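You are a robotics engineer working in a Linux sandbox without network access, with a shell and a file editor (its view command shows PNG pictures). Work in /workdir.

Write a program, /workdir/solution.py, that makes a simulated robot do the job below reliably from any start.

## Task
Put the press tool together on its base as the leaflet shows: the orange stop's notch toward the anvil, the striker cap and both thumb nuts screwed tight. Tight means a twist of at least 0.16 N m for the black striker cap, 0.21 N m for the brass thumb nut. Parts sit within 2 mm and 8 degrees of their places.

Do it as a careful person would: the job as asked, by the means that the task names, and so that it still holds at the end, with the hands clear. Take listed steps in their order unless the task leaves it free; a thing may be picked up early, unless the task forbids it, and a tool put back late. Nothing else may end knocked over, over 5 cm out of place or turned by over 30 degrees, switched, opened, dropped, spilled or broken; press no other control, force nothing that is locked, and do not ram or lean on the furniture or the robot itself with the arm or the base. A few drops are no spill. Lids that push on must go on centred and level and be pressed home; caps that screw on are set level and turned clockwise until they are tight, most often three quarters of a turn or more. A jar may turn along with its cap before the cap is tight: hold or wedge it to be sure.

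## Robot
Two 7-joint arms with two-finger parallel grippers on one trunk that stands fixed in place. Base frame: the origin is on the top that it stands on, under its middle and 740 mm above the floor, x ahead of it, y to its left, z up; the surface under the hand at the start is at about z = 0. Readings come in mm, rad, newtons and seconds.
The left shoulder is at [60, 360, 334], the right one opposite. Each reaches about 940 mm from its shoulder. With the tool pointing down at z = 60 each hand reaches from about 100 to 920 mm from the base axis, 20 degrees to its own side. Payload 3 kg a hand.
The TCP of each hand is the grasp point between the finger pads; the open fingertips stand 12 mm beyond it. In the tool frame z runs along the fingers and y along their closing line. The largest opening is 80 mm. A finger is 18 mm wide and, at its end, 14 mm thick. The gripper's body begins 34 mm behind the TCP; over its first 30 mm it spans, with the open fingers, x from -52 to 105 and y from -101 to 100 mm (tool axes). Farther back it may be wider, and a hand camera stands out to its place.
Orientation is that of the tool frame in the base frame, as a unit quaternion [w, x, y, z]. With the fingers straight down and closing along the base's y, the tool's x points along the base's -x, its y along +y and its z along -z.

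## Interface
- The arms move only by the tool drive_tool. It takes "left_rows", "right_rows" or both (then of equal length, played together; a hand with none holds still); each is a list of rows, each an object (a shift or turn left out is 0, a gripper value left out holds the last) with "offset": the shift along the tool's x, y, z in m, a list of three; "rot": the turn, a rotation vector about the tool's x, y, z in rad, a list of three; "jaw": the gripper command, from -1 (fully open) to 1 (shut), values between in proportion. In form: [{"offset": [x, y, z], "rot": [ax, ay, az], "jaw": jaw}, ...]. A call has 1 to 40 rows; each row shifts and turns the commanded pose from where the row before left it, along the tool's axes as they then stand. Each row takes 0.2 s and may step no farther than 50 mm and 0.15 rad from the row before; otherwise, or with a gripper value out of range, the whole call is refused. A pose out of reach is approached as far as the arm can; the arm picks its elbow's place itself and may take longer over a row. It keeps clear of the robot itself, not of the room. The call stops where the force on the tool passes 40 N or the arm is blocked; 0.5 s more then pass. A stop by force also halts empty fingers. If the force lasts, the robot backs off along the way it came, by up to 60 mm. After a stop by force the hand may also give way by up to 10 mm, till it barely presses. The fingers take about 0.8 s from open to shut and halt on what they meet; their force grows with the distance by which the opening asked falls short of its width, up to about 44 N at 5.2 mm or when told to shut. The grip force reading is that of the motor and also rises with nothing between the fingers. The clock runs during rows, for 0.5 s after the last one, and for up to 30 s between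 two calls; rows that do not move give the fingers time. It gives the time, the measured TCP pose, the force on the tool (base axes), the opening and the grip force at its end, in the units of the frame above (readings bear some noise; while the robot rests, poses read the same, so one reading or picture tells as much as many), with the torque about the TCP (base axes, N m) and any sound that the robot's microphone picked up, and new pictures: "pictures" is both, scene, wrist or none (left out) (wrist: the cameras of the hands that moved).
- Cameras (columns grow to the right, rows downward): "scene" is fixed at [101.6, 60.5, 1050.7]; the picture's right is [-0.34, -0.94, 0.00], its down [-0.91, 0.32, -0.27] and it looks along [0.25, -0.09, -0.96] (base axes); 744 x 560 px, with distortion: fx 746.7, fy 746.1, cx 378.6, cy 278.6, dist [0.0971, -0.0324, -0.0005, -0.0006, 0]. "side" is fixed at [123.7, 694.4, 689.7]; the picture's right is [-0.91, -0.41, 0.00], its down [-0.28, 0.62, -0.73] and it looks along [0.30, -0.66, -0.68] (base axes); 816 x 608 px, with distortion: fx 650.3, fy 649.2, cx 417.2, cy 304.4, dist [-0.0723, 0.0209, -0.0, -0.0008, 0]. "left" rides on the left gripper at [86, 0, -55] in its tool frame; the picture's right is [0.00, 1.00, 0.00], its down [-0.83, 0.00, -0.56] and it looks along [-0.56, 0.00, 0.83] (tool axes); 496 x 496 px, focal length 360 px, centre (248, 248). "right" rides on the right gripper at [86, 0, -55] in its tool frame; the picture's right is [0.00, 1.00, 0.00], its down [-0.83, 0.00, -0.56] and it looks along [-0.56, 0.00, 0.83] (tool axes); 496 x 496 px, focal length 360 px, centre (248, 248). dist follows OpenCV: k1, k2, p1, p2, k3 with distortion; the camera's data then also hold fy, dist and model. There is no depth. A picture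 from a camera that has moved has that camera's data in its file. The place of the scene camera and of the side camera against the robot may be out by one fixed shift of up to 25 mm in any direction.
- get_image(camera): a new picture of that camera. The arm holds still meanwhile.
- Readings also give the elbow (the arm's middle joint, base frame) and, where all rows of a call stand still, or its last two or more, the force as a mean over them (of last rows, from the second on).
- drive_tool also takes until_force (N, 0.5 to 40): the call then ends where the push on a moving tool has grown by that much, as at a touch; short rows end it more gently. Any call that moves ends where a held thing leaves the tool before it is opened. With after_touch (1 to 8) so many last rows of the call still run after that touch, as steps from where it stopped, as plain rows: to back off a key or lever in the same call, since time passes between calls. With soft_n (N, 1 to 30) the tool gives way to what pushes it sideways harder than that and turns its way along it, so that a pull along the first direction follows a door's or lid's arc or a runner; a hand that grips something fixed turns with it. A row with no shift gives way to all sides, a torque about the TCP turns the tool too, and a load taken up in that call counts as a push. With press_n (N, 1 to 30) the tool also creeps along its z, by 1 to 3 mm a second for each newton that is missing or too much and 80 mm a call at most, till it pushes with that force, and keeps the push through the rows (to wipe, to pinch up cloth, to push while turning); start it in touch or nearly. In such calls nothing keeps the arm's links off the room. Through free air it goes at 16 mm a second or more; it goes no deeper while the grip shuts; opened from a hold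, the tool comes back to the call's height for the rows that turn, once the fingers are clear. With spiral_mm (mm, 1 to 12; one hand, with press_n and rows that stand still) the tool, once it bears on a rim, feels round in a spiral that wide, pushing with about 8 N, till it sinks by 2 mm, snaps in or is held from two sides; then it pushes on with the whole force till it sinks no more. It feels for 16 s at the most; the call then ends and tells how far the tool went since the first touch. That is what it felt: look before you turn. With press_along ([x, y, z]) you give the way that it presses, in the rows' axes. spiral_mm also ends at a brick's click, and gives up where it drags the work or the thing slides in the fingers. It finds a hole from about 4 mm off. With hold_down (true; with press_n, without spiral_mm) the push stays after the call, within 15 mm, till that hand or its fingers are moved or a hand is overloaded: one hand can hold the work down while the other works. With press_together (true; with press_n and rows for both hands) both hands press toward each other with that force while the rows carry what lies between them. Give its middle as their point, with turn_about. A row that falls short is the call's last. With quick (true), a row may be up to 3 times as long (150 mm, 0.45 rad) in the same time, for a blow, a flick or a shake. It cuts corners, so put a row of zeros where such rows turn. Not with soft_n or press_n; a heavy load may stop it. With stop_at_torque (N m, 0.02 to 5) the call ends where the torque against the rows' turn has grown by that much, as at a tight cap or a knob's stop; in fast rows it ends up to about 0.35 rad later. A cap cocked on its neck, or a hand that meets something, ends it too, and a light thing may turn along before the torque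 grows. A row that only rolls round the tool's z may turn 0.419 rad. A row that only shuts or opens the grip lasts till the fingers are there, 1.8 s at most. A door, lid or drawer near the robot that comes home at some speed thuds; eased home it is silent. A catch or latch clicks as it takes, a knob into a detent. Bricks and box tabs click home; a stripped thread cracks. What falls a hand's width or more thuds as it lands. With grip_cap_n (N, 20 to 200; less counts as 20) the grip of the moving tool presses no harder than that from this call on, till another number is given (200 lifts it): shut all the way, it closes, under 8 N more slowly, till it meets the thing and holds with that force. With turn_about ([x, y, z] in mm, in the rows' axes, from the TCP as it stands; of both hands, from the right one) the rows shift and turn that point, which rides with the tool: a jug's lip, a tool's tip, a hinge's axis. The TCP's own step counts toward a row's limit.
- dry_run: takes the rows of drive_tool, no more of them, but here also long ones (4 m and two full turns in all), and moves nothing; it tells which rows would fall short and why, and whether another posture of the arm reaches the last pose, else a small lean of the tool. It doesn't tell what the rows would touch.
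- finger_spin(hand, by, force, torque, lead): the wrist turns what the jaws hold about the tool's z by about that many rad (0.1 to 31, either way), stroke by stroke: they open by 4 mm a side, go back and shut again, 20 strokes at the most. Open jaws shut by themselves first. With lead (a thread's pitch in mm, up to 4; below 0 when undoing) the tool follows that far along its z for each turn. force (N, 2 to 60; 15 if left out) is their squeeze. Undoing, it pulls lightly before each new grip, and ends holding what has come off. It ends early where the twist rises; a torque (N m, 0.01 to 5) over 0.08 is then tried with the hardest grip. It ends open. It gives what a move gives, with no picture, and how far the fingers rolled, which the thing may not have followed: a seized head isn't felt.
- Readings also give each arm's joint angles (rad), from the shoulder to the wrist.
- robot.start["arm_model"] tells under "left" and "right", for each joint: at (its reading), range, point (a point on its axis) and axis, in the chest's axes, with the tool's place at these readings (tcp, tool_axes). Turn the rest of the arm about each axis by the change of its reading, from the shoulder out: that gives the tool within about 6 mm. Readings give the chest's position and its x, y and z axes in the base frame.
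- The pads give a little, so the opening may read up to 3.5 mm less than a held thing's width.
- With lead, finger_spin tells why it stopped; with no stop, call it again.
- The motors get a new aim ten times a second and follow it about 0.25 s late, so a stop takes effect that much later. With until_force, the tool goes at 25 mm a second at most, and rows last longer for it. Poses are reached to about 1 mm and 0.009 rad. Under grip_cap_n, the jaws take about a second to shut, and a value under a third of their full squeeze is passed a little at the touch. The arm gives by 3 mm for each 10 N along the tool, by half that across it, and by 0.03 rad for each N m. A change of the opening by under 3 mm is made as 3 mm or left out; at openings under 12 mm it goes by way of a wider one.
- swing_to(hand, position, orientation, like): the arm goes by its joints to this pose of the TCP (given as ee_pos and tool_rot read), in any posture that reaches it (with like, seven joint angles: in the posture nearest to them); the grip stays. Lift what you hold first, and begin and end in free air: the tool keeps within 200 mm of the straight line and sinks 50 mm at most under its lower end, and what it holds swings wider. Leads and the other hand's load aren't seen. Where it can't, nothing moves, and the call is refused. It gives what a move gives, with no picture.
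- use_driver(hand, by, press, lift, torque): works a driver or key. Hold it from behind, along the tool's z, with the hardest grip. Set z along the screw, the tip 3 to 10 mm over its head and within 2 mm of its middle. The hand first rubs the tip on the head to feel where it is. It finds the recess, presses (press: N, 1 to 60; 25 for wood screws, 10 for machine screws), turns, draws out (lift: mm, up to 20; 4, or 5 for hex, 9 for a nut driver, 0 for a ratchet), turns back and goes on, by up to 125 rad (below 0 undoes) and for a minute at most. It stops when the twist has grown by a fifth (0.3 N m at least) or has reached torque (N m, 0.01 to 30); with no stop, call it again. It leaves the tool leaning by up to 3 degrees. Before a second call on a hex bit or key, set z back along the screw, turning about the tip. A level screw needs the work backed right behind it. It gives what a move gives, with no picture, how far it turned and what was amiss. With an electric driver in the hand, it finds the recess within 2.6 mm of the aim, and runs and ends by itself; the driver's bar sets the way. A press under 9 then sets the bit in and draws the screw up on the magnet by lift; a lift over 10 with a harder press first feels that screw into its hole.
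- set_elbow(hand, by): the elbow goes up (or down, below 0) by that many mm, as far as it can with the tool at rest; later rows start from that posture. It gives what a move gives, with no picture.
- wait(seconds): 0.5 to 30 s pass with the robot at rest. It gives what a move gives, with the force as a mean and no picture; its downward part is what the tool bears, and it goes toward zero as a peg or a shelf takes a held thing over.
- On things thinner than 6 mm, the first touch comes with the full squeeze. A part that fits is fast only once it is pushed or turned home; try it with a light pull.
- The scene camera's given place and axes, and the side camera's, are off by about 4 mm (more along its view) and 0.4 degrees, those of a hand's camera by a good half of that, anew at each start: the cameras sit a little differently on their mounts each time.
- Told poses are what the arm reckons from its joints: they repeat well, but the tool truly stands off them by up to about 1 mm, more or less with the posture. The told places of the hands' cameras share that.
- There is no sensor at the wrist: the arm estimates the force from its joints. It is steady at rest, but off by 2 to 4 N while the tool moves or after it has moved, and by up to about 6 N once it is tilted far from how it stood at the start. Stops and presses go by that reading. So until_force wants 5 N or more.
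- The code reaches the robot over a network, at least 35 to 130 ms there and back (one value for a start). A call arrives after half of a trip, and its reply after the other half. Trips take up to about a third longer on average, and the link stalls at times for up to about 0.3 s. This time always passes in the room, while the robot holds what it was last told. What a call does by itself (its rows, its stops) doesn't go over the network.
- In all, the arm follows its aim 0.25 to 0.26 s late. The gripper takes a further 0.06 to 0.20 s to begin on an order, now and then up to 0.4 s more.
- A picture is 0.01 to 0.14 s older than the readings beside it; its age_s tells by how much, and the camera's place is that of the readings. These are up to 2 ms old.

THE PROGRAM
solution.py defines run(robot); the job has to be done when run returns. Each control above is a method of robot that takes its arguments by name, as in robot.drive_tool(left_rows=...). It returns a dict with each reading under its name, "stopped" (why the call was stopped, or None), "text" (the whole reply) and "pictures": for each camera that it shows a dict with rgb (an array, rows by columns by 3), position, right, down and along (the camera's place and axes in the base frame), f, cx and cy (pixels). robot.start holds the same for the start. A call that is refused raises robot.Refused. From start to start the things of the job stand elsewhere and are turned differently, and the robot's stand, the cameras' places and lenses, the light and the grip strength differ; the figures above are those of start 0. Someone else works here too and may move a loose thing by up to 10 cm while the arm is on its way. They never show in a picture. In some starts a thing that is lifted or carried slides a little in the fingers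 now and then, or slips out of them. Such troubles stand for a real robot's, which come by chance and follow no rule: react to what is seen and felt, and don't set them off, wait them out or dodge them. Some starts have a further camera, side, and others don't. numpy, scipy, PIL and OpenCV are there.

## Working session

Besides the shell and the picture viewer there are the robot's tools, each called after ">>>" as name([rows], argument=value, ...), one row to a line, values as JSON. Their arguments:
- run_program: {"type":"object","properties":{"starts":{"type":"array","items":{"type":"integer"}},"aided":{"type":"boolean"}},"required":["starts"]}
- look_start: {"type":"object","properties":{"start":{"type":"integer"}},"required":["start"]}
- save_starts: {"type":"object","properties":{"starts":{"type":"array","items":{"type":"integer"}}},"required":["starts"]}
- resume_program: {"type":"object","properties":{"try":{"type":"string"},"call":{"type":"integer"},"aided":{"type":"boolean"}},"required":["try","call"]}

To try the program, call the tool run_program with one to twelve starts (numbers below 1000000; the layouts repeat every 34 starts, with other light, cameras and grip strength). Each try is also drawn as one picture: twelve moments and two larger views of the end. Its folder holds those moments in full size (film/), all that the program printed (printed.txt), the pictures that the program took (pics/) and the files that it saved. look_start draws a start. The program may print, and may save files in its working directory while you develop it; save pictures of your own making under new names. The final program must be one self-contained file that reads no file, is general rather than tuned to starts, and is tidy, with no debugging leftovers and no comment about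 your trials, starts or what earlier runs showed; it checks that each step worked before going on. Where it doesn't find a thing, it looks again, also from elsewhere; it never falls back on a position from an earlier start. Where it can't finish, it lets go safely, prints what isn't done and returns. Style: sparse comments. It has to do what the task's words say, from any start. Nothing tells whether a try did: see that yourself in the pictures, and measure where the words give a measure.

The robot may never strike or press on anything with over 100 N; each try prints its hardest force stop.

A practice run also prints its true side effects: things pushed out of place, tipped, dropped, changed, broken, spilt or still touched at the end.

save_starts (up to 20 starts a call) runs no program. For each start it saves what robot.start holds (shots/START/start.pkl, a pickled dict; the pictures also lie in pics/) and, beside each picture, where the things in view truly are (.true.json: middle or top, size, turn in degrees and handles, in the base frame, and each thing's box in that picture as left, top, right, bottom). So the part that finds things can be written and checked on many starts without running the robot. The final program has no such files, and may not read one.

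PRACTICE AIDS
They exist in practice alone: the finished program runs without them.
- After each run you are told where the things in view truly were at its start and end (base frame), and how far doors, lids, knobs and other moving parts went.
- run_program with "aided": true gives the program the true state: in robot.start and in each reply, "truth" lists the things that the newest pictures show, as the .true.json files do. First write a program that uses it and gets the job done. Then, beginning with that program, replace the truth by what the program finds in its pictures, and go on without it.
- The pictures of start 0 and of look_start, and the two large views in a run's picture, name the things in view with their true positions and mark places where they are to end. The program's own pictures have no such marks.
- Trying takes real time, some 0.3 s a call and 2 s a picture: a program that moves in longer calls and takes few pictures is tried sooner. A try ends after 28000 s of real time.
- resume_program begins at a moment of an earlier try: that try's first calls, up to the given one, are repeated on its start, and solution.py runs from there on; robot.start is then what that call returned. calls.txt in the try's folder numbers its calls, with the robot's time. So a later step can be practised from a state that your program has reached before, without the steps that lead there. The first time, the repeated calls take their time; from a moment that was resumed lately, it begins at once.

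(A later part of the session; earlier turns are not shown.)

```bash
cd /workdir; ls; wc -l src/* dev/*; cat src/00_head.py src/10_shapes.py src/20_arm.py src/25_plan.py
```

```text
dev
pics
runs
shots
solution.py
src
start0
view
    111 src/00_head.py
    173 src/10_shapes.py
     94 src/20_arm.py
    203 src/25_plan.py
    183 src/30_picture.py
    153 src/40_hand.py
    105 src/45_rig.py
    281 src/50_find.py
    136 src/60_carry.py
    409 src/70_job.py
      0 dev/__pycache__
     31 dev/base0.py
      9 dev/build.py
     14 dev/dry.py
    108 dev/exp1.py
     25 dev/exp2.py
     35 dev/exp3.py
      8 dev/exp4.py
     99 dev/fake.py
     96 dev/log.py
      9 dev/m.py
     20 dev/map.py
     15 dev/mont.py
     30 dev/rect.py
     12 dev/sheet.py
   1848 dev/sol.py
     20 dev/truth.py
    103 dev/tw.py
   4330 total
"""Puts the press tool together on its base, in the leaflet's order.

Lengths are in mm and angles in rad, in the robot's base frame unless a name says otherwise.
"""
import collections
import copy
import functools
import heapq
import itertools

import cv2
import numpy as np
from scipy import fft
from scipy.spatial.transform import Rotation

UP = np.array([0.0, 0.0, 1.0])
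TOOL_DOWN = np.diag([-1.0, 1.0, -1.0])


class Trouble(Exception):
    """A step that did not work out."""


class Hopeless(Exception):
    """A step that is not worth another try."""


def vec(*values):
    return np.array(values, float)


def unit(v):
    return v / np.maximum(np.linalg.norm(v, axis=-1, keepdims=True), 1e-9)


def wrap(angle, period=2 * np.pi):
    return (angle + period / 2) % period - period / 2


def axis_turn(angle, i, j):
    angle = np.asarray(angle, float)
    rot = np.zeros(angle.shape + (3, 3))
    rot[..., 3 - i - j, 3 - i - j] = 1
    rot[..., i, i] = rot[..., j, j] = np.cos(angle)
    rot[..., j, i] = np.sin(angle)
    rot[..., i, j] = -rot[..., j, i]
    return rot


def rot_x(angle):
    return axis_turn(angle, 1, 2)


def rot_y(angle):
    return axis_turn(angle, 2, 0)


def rot_z(angle):
    return axis_turn(angle, 0, 1)


def from_rotvec(v):
    return Rotation.from_rotvec(v).as_matrix()


def to_rotvec(rot):
    return Rotation.from_matrix(rot).as_rotvec()


def apply(rot, v):
    return (rot @ np.asarray(v, float)[..., None])[..., 0]


class Pose:
    """A place and a turn; `a @ b` chains poses and `a(points)` carries points out of a's frame."""

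    def __init__(self, pos=(0, 0, 0), rot=None):
        self.pos = np.array(pos, float)
        self.rot = np.eye(3) if rot is None else np.array(rot, float)

    def __matmul__(self, other):
        return Pose(self(other.pos), self.rot @ other.rot)

    def __call__(self, points):
        return np.asarray(points, float) @ self.rot.T + self.pos

    def inverse(self):
        return Pose(-self.rot.T @ self.pos, self.rot.T)

    def moved(self, shift):
        return Pose(self.pos + shift, self.rot)

    def toward(self, other, share):
        turn = from_rotvec(share * to_rotvec(self.rot.T @ other.rot))
        return Pose(self.pos + share * (other.pos - self.pos), self.rot @ turn)

    def apart(self, other):
        """Distance and angle to another pose."""
        return np.linalg.norm(other.pos - self.pos), np.linalg.norm(to_rotvec(self.rot.T @ other.rot))

    @property
    def yaw(self):
        return np.arctan2(self.rot[1, 0], self.rot[0, 0])

    @property
    def tilt(self):
        return np.arccos(np.clip(self.rot[2, 2], -1, 1))


def flat_pose(x, y, z=0.0, yaw=0.0):
    return Pose((x, y, z), rot_z(yaw))


# ---------------------------------------------------------------- shapes

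class Solid:
    """An upright prism whose outline is a rectangle with round corners, or a circle."""

    def __init__(self, half_x, half_y, corner, z0, z1, x=0.0, y=0.0, bevel=0.5):
        self.centre = vec(x, y, (z0 + z1) / 2)
        self.half = vec(half_x, half_y, (z1 - z0) / 2)
        self.corner, self.bevel, self.z0, self.z1 = corner, bevel, z0, z1
        self.round = corner == half_x == half_y

    def distance(self, points):
        d = np.abs(points - self.centre) - self.half
        dx, dy, dz = d[..., 0] + self.corner, d[..., 1] + self.corner, d[..., 2]
        side = np.hypot(np.maximum(dx, 0), np.maximum(dy, 0)) + np.minimum(np.maximum(dx, dy), 0) - self.corner
        return np.hypot(np.maximum(side, 0), np.maximum(dz, 0)) + np.minimum(np.maximum(side, dz), 0)

    def hides(self, points, eye, grow):
        """Which points lie in or behind the solid, grown by a margin, as seen from the eye."""
        start, ray = points - self.centre, eye - points + 1e-9
        half = self.half + grow - (0 if self.round else 0.3 * self.corner * vec(1, 1, 0))
        a, b = (-half - start) / ray, (half - start) / ray
        enter = functools.reduce(np.maximum, np.minimum(a, b).T, 0)
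        leave = functools.reduce(np.minimum, np.maximum(a, b).T, 1)
        hidden = enter < leave
        if self.round:
            nearest = -(start[:, :2] * ray[:, :2]).sum(1) / (ray[:, :2] ** 2).sum(1)
            at = start + np.clip(nearest, enter, np.maximum(enter, leave))[:, None] * ray
            hidden &= np.hypot(at[:, 0], at[:, 1]) < half[0]
        return hidden

    @functools.lru_cache(maxsize=256)
    def outline(self, step):
        """Points round the outline at z = 0, with their outward normals."""
        core = self.half[:2] - self.corner
        points, normals = [], []
        for k, signs in enumerate(((1, 1), (-1, 1), (-1, -1), (1, -1))):
            count = max(int(self.corner * np.pi / 2 / step + 0.5), 5 if self.round else 1)
            angle = (k + (np.arange(count) + 0.5) / count) * np.pi / 2
            arc = np.c_[np.cos(angle), np.sin(angle)]
            count = int(2 * core[k % 2] / step)
            out = rot_z((k + 1) * np.pi / 2)[:2, 0]
            run = np.outer((np.arange(count) + 0.5) / max(count, 1) * 2 * core[k % 2], (-out[1], out[0]))
            points += [core * signs + self.corner * arc, core * signs + self.corner * out + run]
            normals += [arc, np.tile(out, (count, 1))]
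        points, normals = np.concatenate(points) + self.centre[:2], np.concatenate(normals)
        return np.c_[points, np.zeros(len(points))], np.c_[normals, np.zeros(len(points))]

    def silhouette(self, eye, step):
        """Points and tangents of the outer contour as seen from the eye."""
        ring, out = self.outline(step)
        facing = ((eye - ring) * out).sum(1)
        points, tangents = [], []
        for z, up in ((self.z1, 1), (self.z0, -1)):
            height = (eye[2] - z) * up
            on = facing * height < 0
            normal = unit(abs(height) * out[on] + np.abs(facing[on, None]) * up * UP)
            points.append(ring[on] + z * UP + self.bevel * (normal - out[on] - up * UP))
            tangents.append(np.cross(UP, out[on]))
        away = np.hypot(*(eye - self.centre)[:2])
        if self.round and away > self.corner:
            bearing = np.arctan2(*(eye - self.centre)[1::-1])
            view = max(away / np.linalg.norm(eye - self.centre), 0.2)
            heights = np.arange(self.z0 + 1.5, self.z1 - 1, step / view)
            for side in (1, -1):
                foot = self.centre * (1, 1, 0) + self.corner * rot_z(bearing + side * np.arccos(self.corner / away))[:, 0]
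                points.append(foot + np.outer(heights, UP))
                tangents.append(np.tile(UP, (len(heights), 1)))
        return np.concatenate(points), np.concatenate(tangents)


def drum(radius, z0, z1, x=0.0, y=0.0, bevel=0.5):
    return Solid(radius, radius, radius, z0, z1, x, y, bevel)


def rim(solid, step=2.0):
    ring, out = solid.outline(step)
    return ring + solid.z1 * UP, np.cross(UP, out)


def circle(radius, z, x=0.0, y=0.0):
    return rim(drum(radius, z, z, x, y))


def stroke(*corners, step=2.0):
    points, tangents = [], []
    for a, b in zip(np.array(corners[:-1], float), np.array(corners[1:], float)):
        count = max(int(np.linalg.norm(b - a) / step), 2)
        points.append(a + np.outer((np.arange(count) + 0.5) / count, b - a))
        tangents.append(np.tile(unit(b - a), (count, 1)))
    return np.concatenate(points), np.concatenate(tangents)


class Shape:
    """Solids, and marks on them such as the rims of holes. The origin is the middle of the foot."""

    def __init__(self, solids, marks=(), step=2.0, cut=None):
        self.solids, self.marks, self.step, self.cut = solids, marks, step, cut
        self.height = max((s.z1 for s in solids), default=0)
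        self.radius = max((np.hypot(*s.centre[:2]) + np.hypot(*(s.half[:2] - s.corner)) + s.corner
                           for s in solids), default=0)
        self.round = all(s.round and not s.centre[:2].any() for s in solids)

    def distance(self, points):
        return np.min([s.distance(points) for s in self.solids], axis=0)

    def hides(self, points, eye, grow):
        hidden = np.zeros(len(points), bool)
        for s in self.solids:
            hidden |= s.hides(points, eye, grow)
        return hidden

    def edges(self, eye):
        """Points and tangents of the edges that the eye sees."""
        parts = [s.silhouette(eye, self.step) for s in self.solids] + list(self.marks)
        points, tangents = (np.concatenate(column) for column in zip(*parts))
        shown = ~self.hides(points, eye, -0.9)
        if self.cut:
            shown &= self.cut.distance(points) > 0
        return points[shown], tangents[shown]


POST_X, POST_TOP, BASE_TOP = 60.0, 122.0, 24.0
DOWEL_X, DOWEL_Y = 24.0, 36.0
BLOCK_HOLES, RACK_TOP = (-46.0, -6.0, 34.0), 14.0

SHAPES = {
    "base": Shape(
        [Solid(85, 52, 6.3, 0, BASE_TOP, bevel=1.2)]
        + [drum(r, z0, z1, s * POST_X) for s in (1, -1) for r, z0, z1 in ((8, BASE_TOP, 101), (4.9, 101, POST_TOP - 0.5))],
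        [stroke((-25, -36, BASE_TOP), (25, -36, BASE_TOP), (0, -48, BASE_TOP), (-25, -36, BASE_TOP)),
         rim(Solid(84.6, 51.6, 6, 0, BASE_TOP - 0.4), 4.0), circle(16.5, BASE_TOP)]
        + [circle(5.4, BASE_TOP, s * DOWEL_X, DOWEL_Y) for s in (1, -1)], step=3.0, cut=Solid(90, 60, 0, -1, 10)),
    "anvil": Shape([drum(14.9, 0, 22, bevel=0.8)], [circle(10, 22)]),
    "dowel": Shape([drum(3.95, 0, 34, bevel=1.0)], [circle(3.6, 34)], step=1.2),
    "stop": Shape([Solid(35.9, 10.8, 0.5, 0, 12, bevel=0.2)],
                  [stroke((-11.5, -10.3, 12), (0, -1.5, 12), (11.5, -10.3, 12))]
                  + [circle(5.1, 12, s * DOWEL_X, 2) for s in (1, -1)], cut=Solid(12, 0.7, 0, -1, 13, y=-11.1)),
    "collar": Shape([drum(12.9, 0, 26, bevel=0.8)], [circle(9.1, 26)]),
    "stripper": Shape([Solid(78, 18, 7, 0, 8)], [circle(7.6, 8)] + [circle(9.5, 8, s * POST_X) for s in (1, -1)], step=3.0),
    "spring": Shape([drum(12.8, 0.6, 32, bevel=0.1)], [circle(8.6, 32)]),
    "plate": Shape([Solid(80, 22.9, 7.6, 0, 14), drum(13.8, 14, 20, bevel=1.2)],
                   [circle(11.3, 20)] + [circle(9.4, 14, s * POST_X) for s in (1, -1)], step=3.0),
    "punch": Shape([drum(5.9, 0, 52.5), drum(9.9, 52.5, 67)], [circle(9.6, 67)], step=1.5),
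    "cap": Shape([drum(18.9, 0, 20, bevel=1.3), drum(9, 20, 32, bevel=1.0)]),
    "nut": Shape([drum(15.9, 5, 16), drum(9, 0, 5)], [circle(5.5, 16)]),
    "block": Shape([Solid(70, 23, 3.3, 0, 20)], [circle(6, 20, x) for x in BLOCK_HOLES], step=3.0),
    "rack": Shape([Solid(6, 105, 0.5, 0, 14, x=s * 30) for s in (1, -1)]
                  + [Solid(24, 6, 0.5, 0, 8, y=s * 90) for s in (1, -1)], step=4.0),
    "leaflet": Shape([Solid(210, 148.5, 0.5, -4, 0, y=148.5)], step=8.0),
}
LEAFLET_LEAN = np.radians(62)


class Thing:
    """A shape somewhere in the room; `doubt` is the margin that the arms keep to it."""

    def __init__(self, kind, pose, doubt=2.0, shape=None):
        self.kind, self.pose, self.doubt = kind, pose, doubt
        self.shape = shape or SHAPES[kind]

    @property
    def middle(self):
        return self.pose(self.shape.height / 2 * UP)

    def distance(self, points):
        return self.shape.distance(self.pose.inverse()(points)) - self.doubt

    def hides(self, points, eye, grow=1.0):
        inverse = self.pose.inverse()
        return self.shape.hides(inverse(points), inverse(eye), grow)


# ---------------------------------------------------------------- arm kinematics

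UPPER_ARM = vec(82.5, 0, 316)
FOREARM = vec(-82.5, 0, 384)
WRIST_TO_TCP = vec(-88, 0, 207)

# Balls round the links: the joint whose frame carries each, its centre there and its radius.
SHOULDER_BALLS = [(0, 0, y, 0, 58) for y in (-72, -25, 25, 72)] + [(0, 0, -45, -75, 55), (1, 0, 45, 75, 55)]
UPPER_BALLS = ([(2, 0, 0, z, 57) for z in (120, 165, 210)] + [(2, 40, 35, 265, 55)]
               + [(3, 0, y, 0, 56) for y in (-55, 0, 55)] + [(3, -45, -30, 50, 55)])
FORE_BALLS = ([(3, -82.5, 0, z, 57) for z in (110, 160)] + [(4, 0, -35, -175, 52)]
              + [(4, 0, -80, z, 36) for z in (-140, -100, -60)])
WRIST_BALLS = ([(4, 0, y, 0, 50) for y in (-80, -40, 5)] + [(5, -45, 0, 0, 48)]
               + [(5, -88, 0, z, 47) for z in (-35, 5, 45, 75)])
LINK_BALLS = np.array(SHOULDER_BALLS + UPPER_BALLS + FORE_BALLS + WRIST_BALLS, float)
FIRST_UPPER = len(SHOULDER_BALLS)
FIRST_FORE = FIRST_UPPER + len(UPPER_BALLS)
FIRST_WRIST = FIRST_FORE + len(FORE_BALLS)


class Arm:
    """Kinematics of one arm. Postures use the right arm's signs and may come in batches."""

    def __init__(self, model, chest):
        self.shoulder = np.add(chest, model["point"][0])
        side = np.sign(model["axis"][0][2])
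        self.signs = vec(side, 1, side, 1, side, 1, side)
        self.low, self.high = np.sort(np.array(model["range"]) * self.signs[:, None], axis=1).T

    def frames(self, q):
        """Places and turns of the seven joints; the last is the tool's."""
        rots = [rot_z(q[..., 0])]
        for i in range(1, 7):
            rots.append(rots[-1] @ (rot_y if i % 2 else rot_z)(q[..., i]))
        elbow = self.shoulder + rots[2] @ UPPER_ARM
        wrist = elbow + rots[3] @ FOREARM
        shoulder = np.broadcast_to(self.shoulder, elbow.shape)
        places = [shoulder, shoulder, shoulder, elbow, wrist, wrist, wrist + rots[5] @ WRIST_TO_TCP]
        return np.stack(places, -2), np.stack(rots, -3)

    def tool(self, q):
        places, rots = self.frames(q)
        return Pose(places[6], rots[6])

    def balls(self, q):
        places, rots = self.frames(q)
        joint = LINK_BALLS[:, 0].astype(int)
        return places[..., joint, :] + apply(rots[..., joint, :, :], LINK_BALLS[:, 1:4])

    def slack(self, q):
        return np.minimum(q - self.low, self.high - q).min(-1)

    def postures(self, pose, step=0.05):
        """All postures that reach a pose, sampled along the last joint."""
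        q7 = np.tile(np.arange(self.low[6], self.high[6], step), 2)
        branch = np.repeat([1, -1], len(q7) // 2)
        rot6 = pose.rot @ rot_z(-q7)
        span = apply(rot6.transpose(0, 2, 1), pose.pos - self.shoulder) - WRIST_TO_TCP
        upper, fore = np.linalg.norm(UPPER_ARM), np.linalg.norm(FOREARM)
        straight = np.arctan2(UPPER_ARM[0], UPPER_ARM[2]) - np.arctan2(FOREARM[0], FOREARM[2])
        with np.errstate(invalid="ignore"):
            q4 = straight + np.arccos(((span ** 2).sum(1) - upper ** 2 - fore ** 2) / (2 * upper * fore))
            span4 = rot_y(-q4) @ UPPER_ARM + FOREARM
            q6 = branch * np.arccos(span4[:, 2] / np.hypot(span[:, 0], span[:, 2]))
        q6 = wrap(q6 - np.arctan2(span[:, 0], span[:, 2]))
        span5 = apply(rot_y(q6), span)
        q5 = wrap(np.arctan2(span4[:, 1], span4[:, 0]) - np.arctan2(span5[:, 1], span5[:, 0]))
        rot3 = rot6 @ rot_y(-q6) @ rot_z(-q5) @ rot_y(-q4)
        found = []
        for s in (1, -1):
            q1 = np.arctan2(s * rot3[:, 1, 2], s * rot3[:, 0, 2])
            q2 = s * np.arccos(np.clip(rot3[:, 2, 2], -1, 1))
            q3 = np.arctan2(s * rot3[:, 2, 1], -s * rot3[:, 2, 0])
            found.append(np.stack([q1, q2, q3, q4, q5, q6, q7], 1))
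        found = np.concatenate(found)
        found = found[np.isfinite(found).all(1)]
        return found[self.slack(found) > 0]

    def jacobian(self, q):
        places, rots = self.frames(q)
        axes = np.stack([rots[..., i, :, 1 if i % 2 else 2] for i in range(7)], -2)
        return np.concatenate([np.cross(axes, places[..., 6:, :] - places) / 300, axes], -1).swapaxes(-1, -2)

    def follow(self, q, pose):
        """The postures nearest to q that reach a nearby pose, and which of them do."""
        for _ in range(5):
            places, rots = self.frames(q)
            miss = np.c_[(pose.pos - places[:, 6]) / 300, to_rotvec(pose.rot @ rots[:, 6].transpose(0, 2, 1))]
            jac = self.jacobian(q)
            gram = jac @ jac.transpose(0, 2, 1) + 1e-4 * np.eye(6)
            q = q + np.clip(apply(jac.transpose(0, 2, 1) @ np.linalg.inv(gram), miss), -0.3, 0.3)
        return q, np.abs(miss).max(1) < 2e-3


# ---------------------------------------------------------------- clearance and planning

def box_balls(x, y, z, radius, spacing):
    """Balls that line the faces of a box given by its three spans."""
    axes = [np.linspace(lo + radius, hi - radius, max(int(np.ceil((hi - lo - 2 * radius) / spacing)), 1) + 1)
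            for lo, hi in map(sorted, (x, y, z))]
    grid = np.stack(np.meshgrid(*axes), -1).reshape(-1, 3)
    grid = grid[((grid == grid.min(0)) | (grid == grid.max(0))).any(1)]
    return np.c_[grid, np.full(len(grid), radius)]


HAND_BODY = np.concatenate([
    box_balls((-21, 21), (-103, 103), (-52, -34), 7, 9),
    box_balls((-22, 22), (-103, 103), (-118, -44), 21, 14),
    box_balls((-32, 32), (-45, 45), (-125, -70), 24, 16),
    box_balls((-52, -28), (-16, 16), (-83, -44), 2, 8),
    box_balls((75, 111), (-16, 16), (-86, -49), 4, 8),
    [(x, 0, -95 + (x - 28) * 0.39, 8) for x in range(28, 85, 6)]])
HAND_CORE = np.array([(0, y, z, 24) for y in (-80, -40, 0, 40, 80) for z in (-55, -92)]
                     + [(93, 0, -67, 22), (55, 0, -84, 10), (-40, 0, -62, 22), (0, 0, -10, 24)], float)
HAND_MIDDLE, HAND_RADIUS = vec(0, 0, -50), 135.0
FAR = 60.0


def hand_balls(gap, load=None):
    """The hand in the tool's frame, with a held thing whose pose is given in that frame."""
    balls = [HAND_BODY]
    for s in (1, -1):
        for half, inner, outer, z in ((9, 0, 15, (-5, 12)), (10, 6, 21, (-14, -4)), (10.5, 10, 27, (-34, -13))):
            balls.append(box_balls((-half, half), (s * (gap / 2 + inner), s * (gap / 2 + outer)), z, 2, 6))
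    for solid in load.shape.solids if load else ():
        ring = solid.outline(8.0)[0]
        balls += [np.c_[load.pose(ring + z * UP), np.zeros(len(ring))] for z in (solid.z0, solid.z1)]
    return np.concatenate(balls)


def fixture(solids, pose, doubt):
    return Thing("fixture", pose, doubt, Shape(solids))


def arm_mount(shoulder, doubt):
    return fixture([drum(76, 0, 25), drum(67, 0, 90), drum(58, 0, 270), Solid(75, 92, 25, 0, 15, x=-78),
                    Solid(70, 66, 25, 0, 95, x=-75)], flat_pose(*shoulder[:2]), doubt)


MAST = [fixture([drum(50, 0, 80), Solid(82, 27, 4, 96, 118, x=-8)], Pose(), 10.0),
        fixture([Solid(17, 17, 3, 0, 720)], Pose((0, 0, 116), rot_y(-0.2)), 14.0),
        fixture([Solid(60, 110, 10, 810, 920, x=-130)], Pose(), 14.0)]


class Room:
    """What is known of the table: its bounds and the things on it."""

    def __init__(self):
        self.right_wall, self.back_wall = -490.0, 690.0
        self.things = []

    def of(self, kind):
        return [t for t in self.things if t.kind == kind]

    def wall_gap(self, points):
        return np.minimum(points[..., 1] - self.right_wall, self.back_wall - points[..., 0])


def body_balls(arm, q):
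    return np.r_[np.c_[arm.balls(q), LINK_BALLS[:, 4]], np.c_[arm.tool(q)(HAND_CORE[:, :3]), HAND_CORE[:, 3]]]


PARKED = [vec(turn, back, 0, bend, 0, wrist, 0) for back, bend, wrist in ((-0.35, 1.75, 1.5), (-0.45, 1.0, 1.9))
          for turn in (0, -0.7, 0.7, -1.4, 1.4)]


class Planner:
    """Finds postures and ways for one arm. With no posture given, the other arm is taken to make way."""

    def __init__(self, arm, room, other_arm, other_q=None, skip=()):
        self.arm, self.room = arm, room
        self.mount = arm_mount(arm.shoulder, 35.0)
        self.tall = MAST + [arm_mount(other_arm.shoulder, 47.0)]
        self.things = [t for t in room.things if t not in skip]
        self.other = body_balls(other_arm, PARKED[0])[:FIRST_UPPER + 3] if other_q is None else body_balls(other_arm, other_q)
        self.other[:FIRST_UPPER, 3] += 17

    def other_gap(self, points):
        squares = (points ** 2).sum(-1)[..., None] - 2 * points @ self.other[:, :3].T + (self.other[:, :3] ** 2).sum(1)
        return (np.sqrt(np.maximum(squares, 0)) - self.other[:, 3]).min(-1) - 24

    def hand_gap(self, places, rots, balls):
        """Clearance of the hand at a batch of tool poses; the table counts only when it is touched."""
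        points = places[:, None] + balls[:, :3] @ rots.transpose(0, 2, 1)
        gap = np.minimum((self.room.wall_gap(points) - balls[:, 3]).min(1), FAR)
        over_table = (points[..., 2] - balls[:, 3]).min(1)
        gap = np.where(over_table < -0.01, over_table, gap)
        middle = places + rots @ HAND_MIDDLE
        for distance in [t.distance for t in self.things + self.tall + [self.mount]] + [self.other_gap]:
            near = distance(middle) < HAND_RADIUS + gap
            if near.any():
                gap[near] = np.minimum(gap[near], (distance(points[near]) - balls[:, 3]).min(1))
        return gap

    def arm_gap(self, q):
        """Clearance of the links at a batch of postures, from the room and from the robot."""
        centres, radii = self.arm.balls(q), LINK_BALLS[:, 4]
        moving, sizes = centres[:, FIRST_UPPER:], radii[FIRST_UPPER:]
        gaps = [self.room.wall_gap(moving), moving[..., 2] - 30, self.other_gap(moving)]
        lowest = (moving[..., 2] - sizes).min()
        gaps += [t.distance(moving) for t in self.tall + self.things
                 if t.kind in ("fixture", "leaflet") or t.pose.pos[2] + t.shape.height > lowest - FAR]
        gap = np.minimum((np.min(gaps, axis=0) - sizes).min(1), FAR)
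        gap = np.minimum(gap, (self.mount.distance(centres[:, FIRST_FORE:]) - radii[FIRST_FORE:]).min(1))
        places, rots = self.arm.frames(q)
        ends = np.concatenate([centres[:, FIRST_WRIST:], places[:, 6:] + HAND_CORE[:, :3] @ rots[:, 6].transpose(0, 2, 1)], 1)
        near = slice(0, FIRST_UPPER + 3)
        apart = np.linalg.norm(ends[:, :, None] - centres[:, None, near], axis=-1)
        own = apart - np.r_[radii[FIRST_WRIST:], HAND_CORE[:, 3]][:, None] - radii[near]
        return np.minimum(gap, (own - np.where(np.arange(near.stop) < FIRST_UPPER, 34, 10)).min((1, 2)))

    def gap(self, q, balls):
        places, rots = self.arm.frames(q)
        return np.minimum(self.arm_gap(q), self.hand_gap(places[:, 6], rots[:, 6], balls))

    def strain(self, q, gap):
        """How awkward postures are."""
        twisted = 0.35 * np.abs(q[:, 2]) + 0.3 * np.abs(q[:, 4]) + 0.15 * np.abs(q[:, 0])
        stretched = 2 * np.maximum(1.0 - q[:, 3], 0)
        return (twisted + stretched + 8 * np.maximum(0.25 - self.arm.slack(q), 0)
                + 0.04 * np.maximum(40 - gap, 0))

    def reach(self, poses, balls, now):
        """The cost and the first posture of the best way to run through poses, or None."""
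        steps = [poses[0]]
        for a, b in zip(poses, poses[1:]):
            length, angle = a.apart(b)
            count = int(max(length / 35, angle / 0.3)) + 1
            steps += [a.toward(b, (i + 1) / count) for i in range(count)]
        q = self.arm.postures(steps[-1], 0.03)
        q = q[(self.arm.slack(q) > 0.05) & (q[:, 3] > 0.62)]
        if not len(q):
            return None
        hand = self.hand_gap(np.array([p.pos for p in steps]), np.array([p.rot for p in steps]), balls).min()
        if hand < 0:
            return None
        gap = self.arm_gap(q)
        q, cost = q[gap > 0], self.strain(q, gap)[gap > 0]
        order = np.argsort(cost)
        keep = np.r_[order[:6], order[6::max(len(order) // 14, 1)]]
        q, cost = q[keep], cost[keep]
        for pose in steps[-2::-1]:
            if not len(q):
                break
            q, good = self.arm.follow(q, pose)
            gap = self.arm_gap(q)
            good &= (gap > 0) & (self.arm.slack(q) > 0.05)
            q, cost = q[good], np.maximum(cost, self.strain(q, gap))[good]
        if not len(q):
            return None
        cost = cost + 0.08 * np.abs(q - now).sum(1) + 3 / (1.5 + hand)
        return cost.min(), q[cost.argmin()]

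    def swing_is_clear(self, a, b, balls, margins):
        """Whether the straight way between two postures is clear and keeps the tool near its chord."""
        share = np.linspace(0, 1, int(np.abs(b - a).max() / 0.05) + 3)
        q = a + share[:, None] * (b - a)
        places = self.arm.frames(q)[0][:, 6]
        chord = places[0] + share[:, None] * (places[-1] - places[0])
        if np.linalg.norm(places - chord, axis=1).max() > 170 or places[:, 2].min() < places[[0, -1], 2].min() - 35:
            return False
        travel = np.abs(b - a).max() * share
        wanted = np.minimum(np.minimum(margins[0] - 2 + 12 * travel, margins[1] - 2 + 12 * travel[::-1]), 14)
        return all((self.gap(q[k::3], balls) > wanted[k::3]).all() for k in (1, 2, 0))

    def route(self, start, goal, balls, rng):
        """Postures to swing through from start to goal, or None."""
        nodes = np.array([start, goal])
        for spread in (0, 0.4, 0.9, 1.6):
            if spread:
                extra = start + rng.random((70, 1)) * (goal - start) + rng.normal(0, spread, (70, 7)) * (.7, .6, .7, .6, 1, .7, .7)
                raised = [self.arm.follow(q[None], self.arm.tool(q).moved(spread * 130 * UP))[0] for q in (start, goal)]
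                extra = np.clip(np.concatenate(raised + [extra]), self.arm.low + 0.1, self.arm.high - 0.1)
                extra = extra[self.gap(extra, balls) > 15]
                nodes = np.r_[nodes, extra[self.arm.frames(extra)[0][:, 6, 2] > 110][:24]]
            margins = self.gap(nodes, balls)
            places, rots = self.arm.frames(nodes)
            toll = 0.4 + np.maximum(places[:, 6, 2] - 250, 0) / 400 + (1 + rots[:, 6, 2, 2])
            length = np.linalg.norm(nodes[:, None] - nodes, axis=-1)
            queue, done = [(length[0, 1], 0.0, [0])], set()
            for _ in range(260):
                if not queue:
                    break
                _, spent, path = heapq.heappop(queue)
                while path[-1] in done and queue:
                    _, spent, path = heapq.heappop(queue)
                if path[-1] in done or len(path) > 1 and not self.swing_is_clear(*nodes[path[-2:]], balls, margins[path[-2:]]):
                    continue
                if path[-1] == 1:
                    return list(nodes[path[1:]])
                done.add(path[-1])
                for n in set(range(len(nodes))) - done:
                    cost = spent + length[path[-1], n] + toll[n] * (n != 1)
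                    heapq.heappush(queue, (cost + 1.5 * length[n, 1], cost, path + [n]))
        return Nonewc: dev/__pycache__: Is a directory
```

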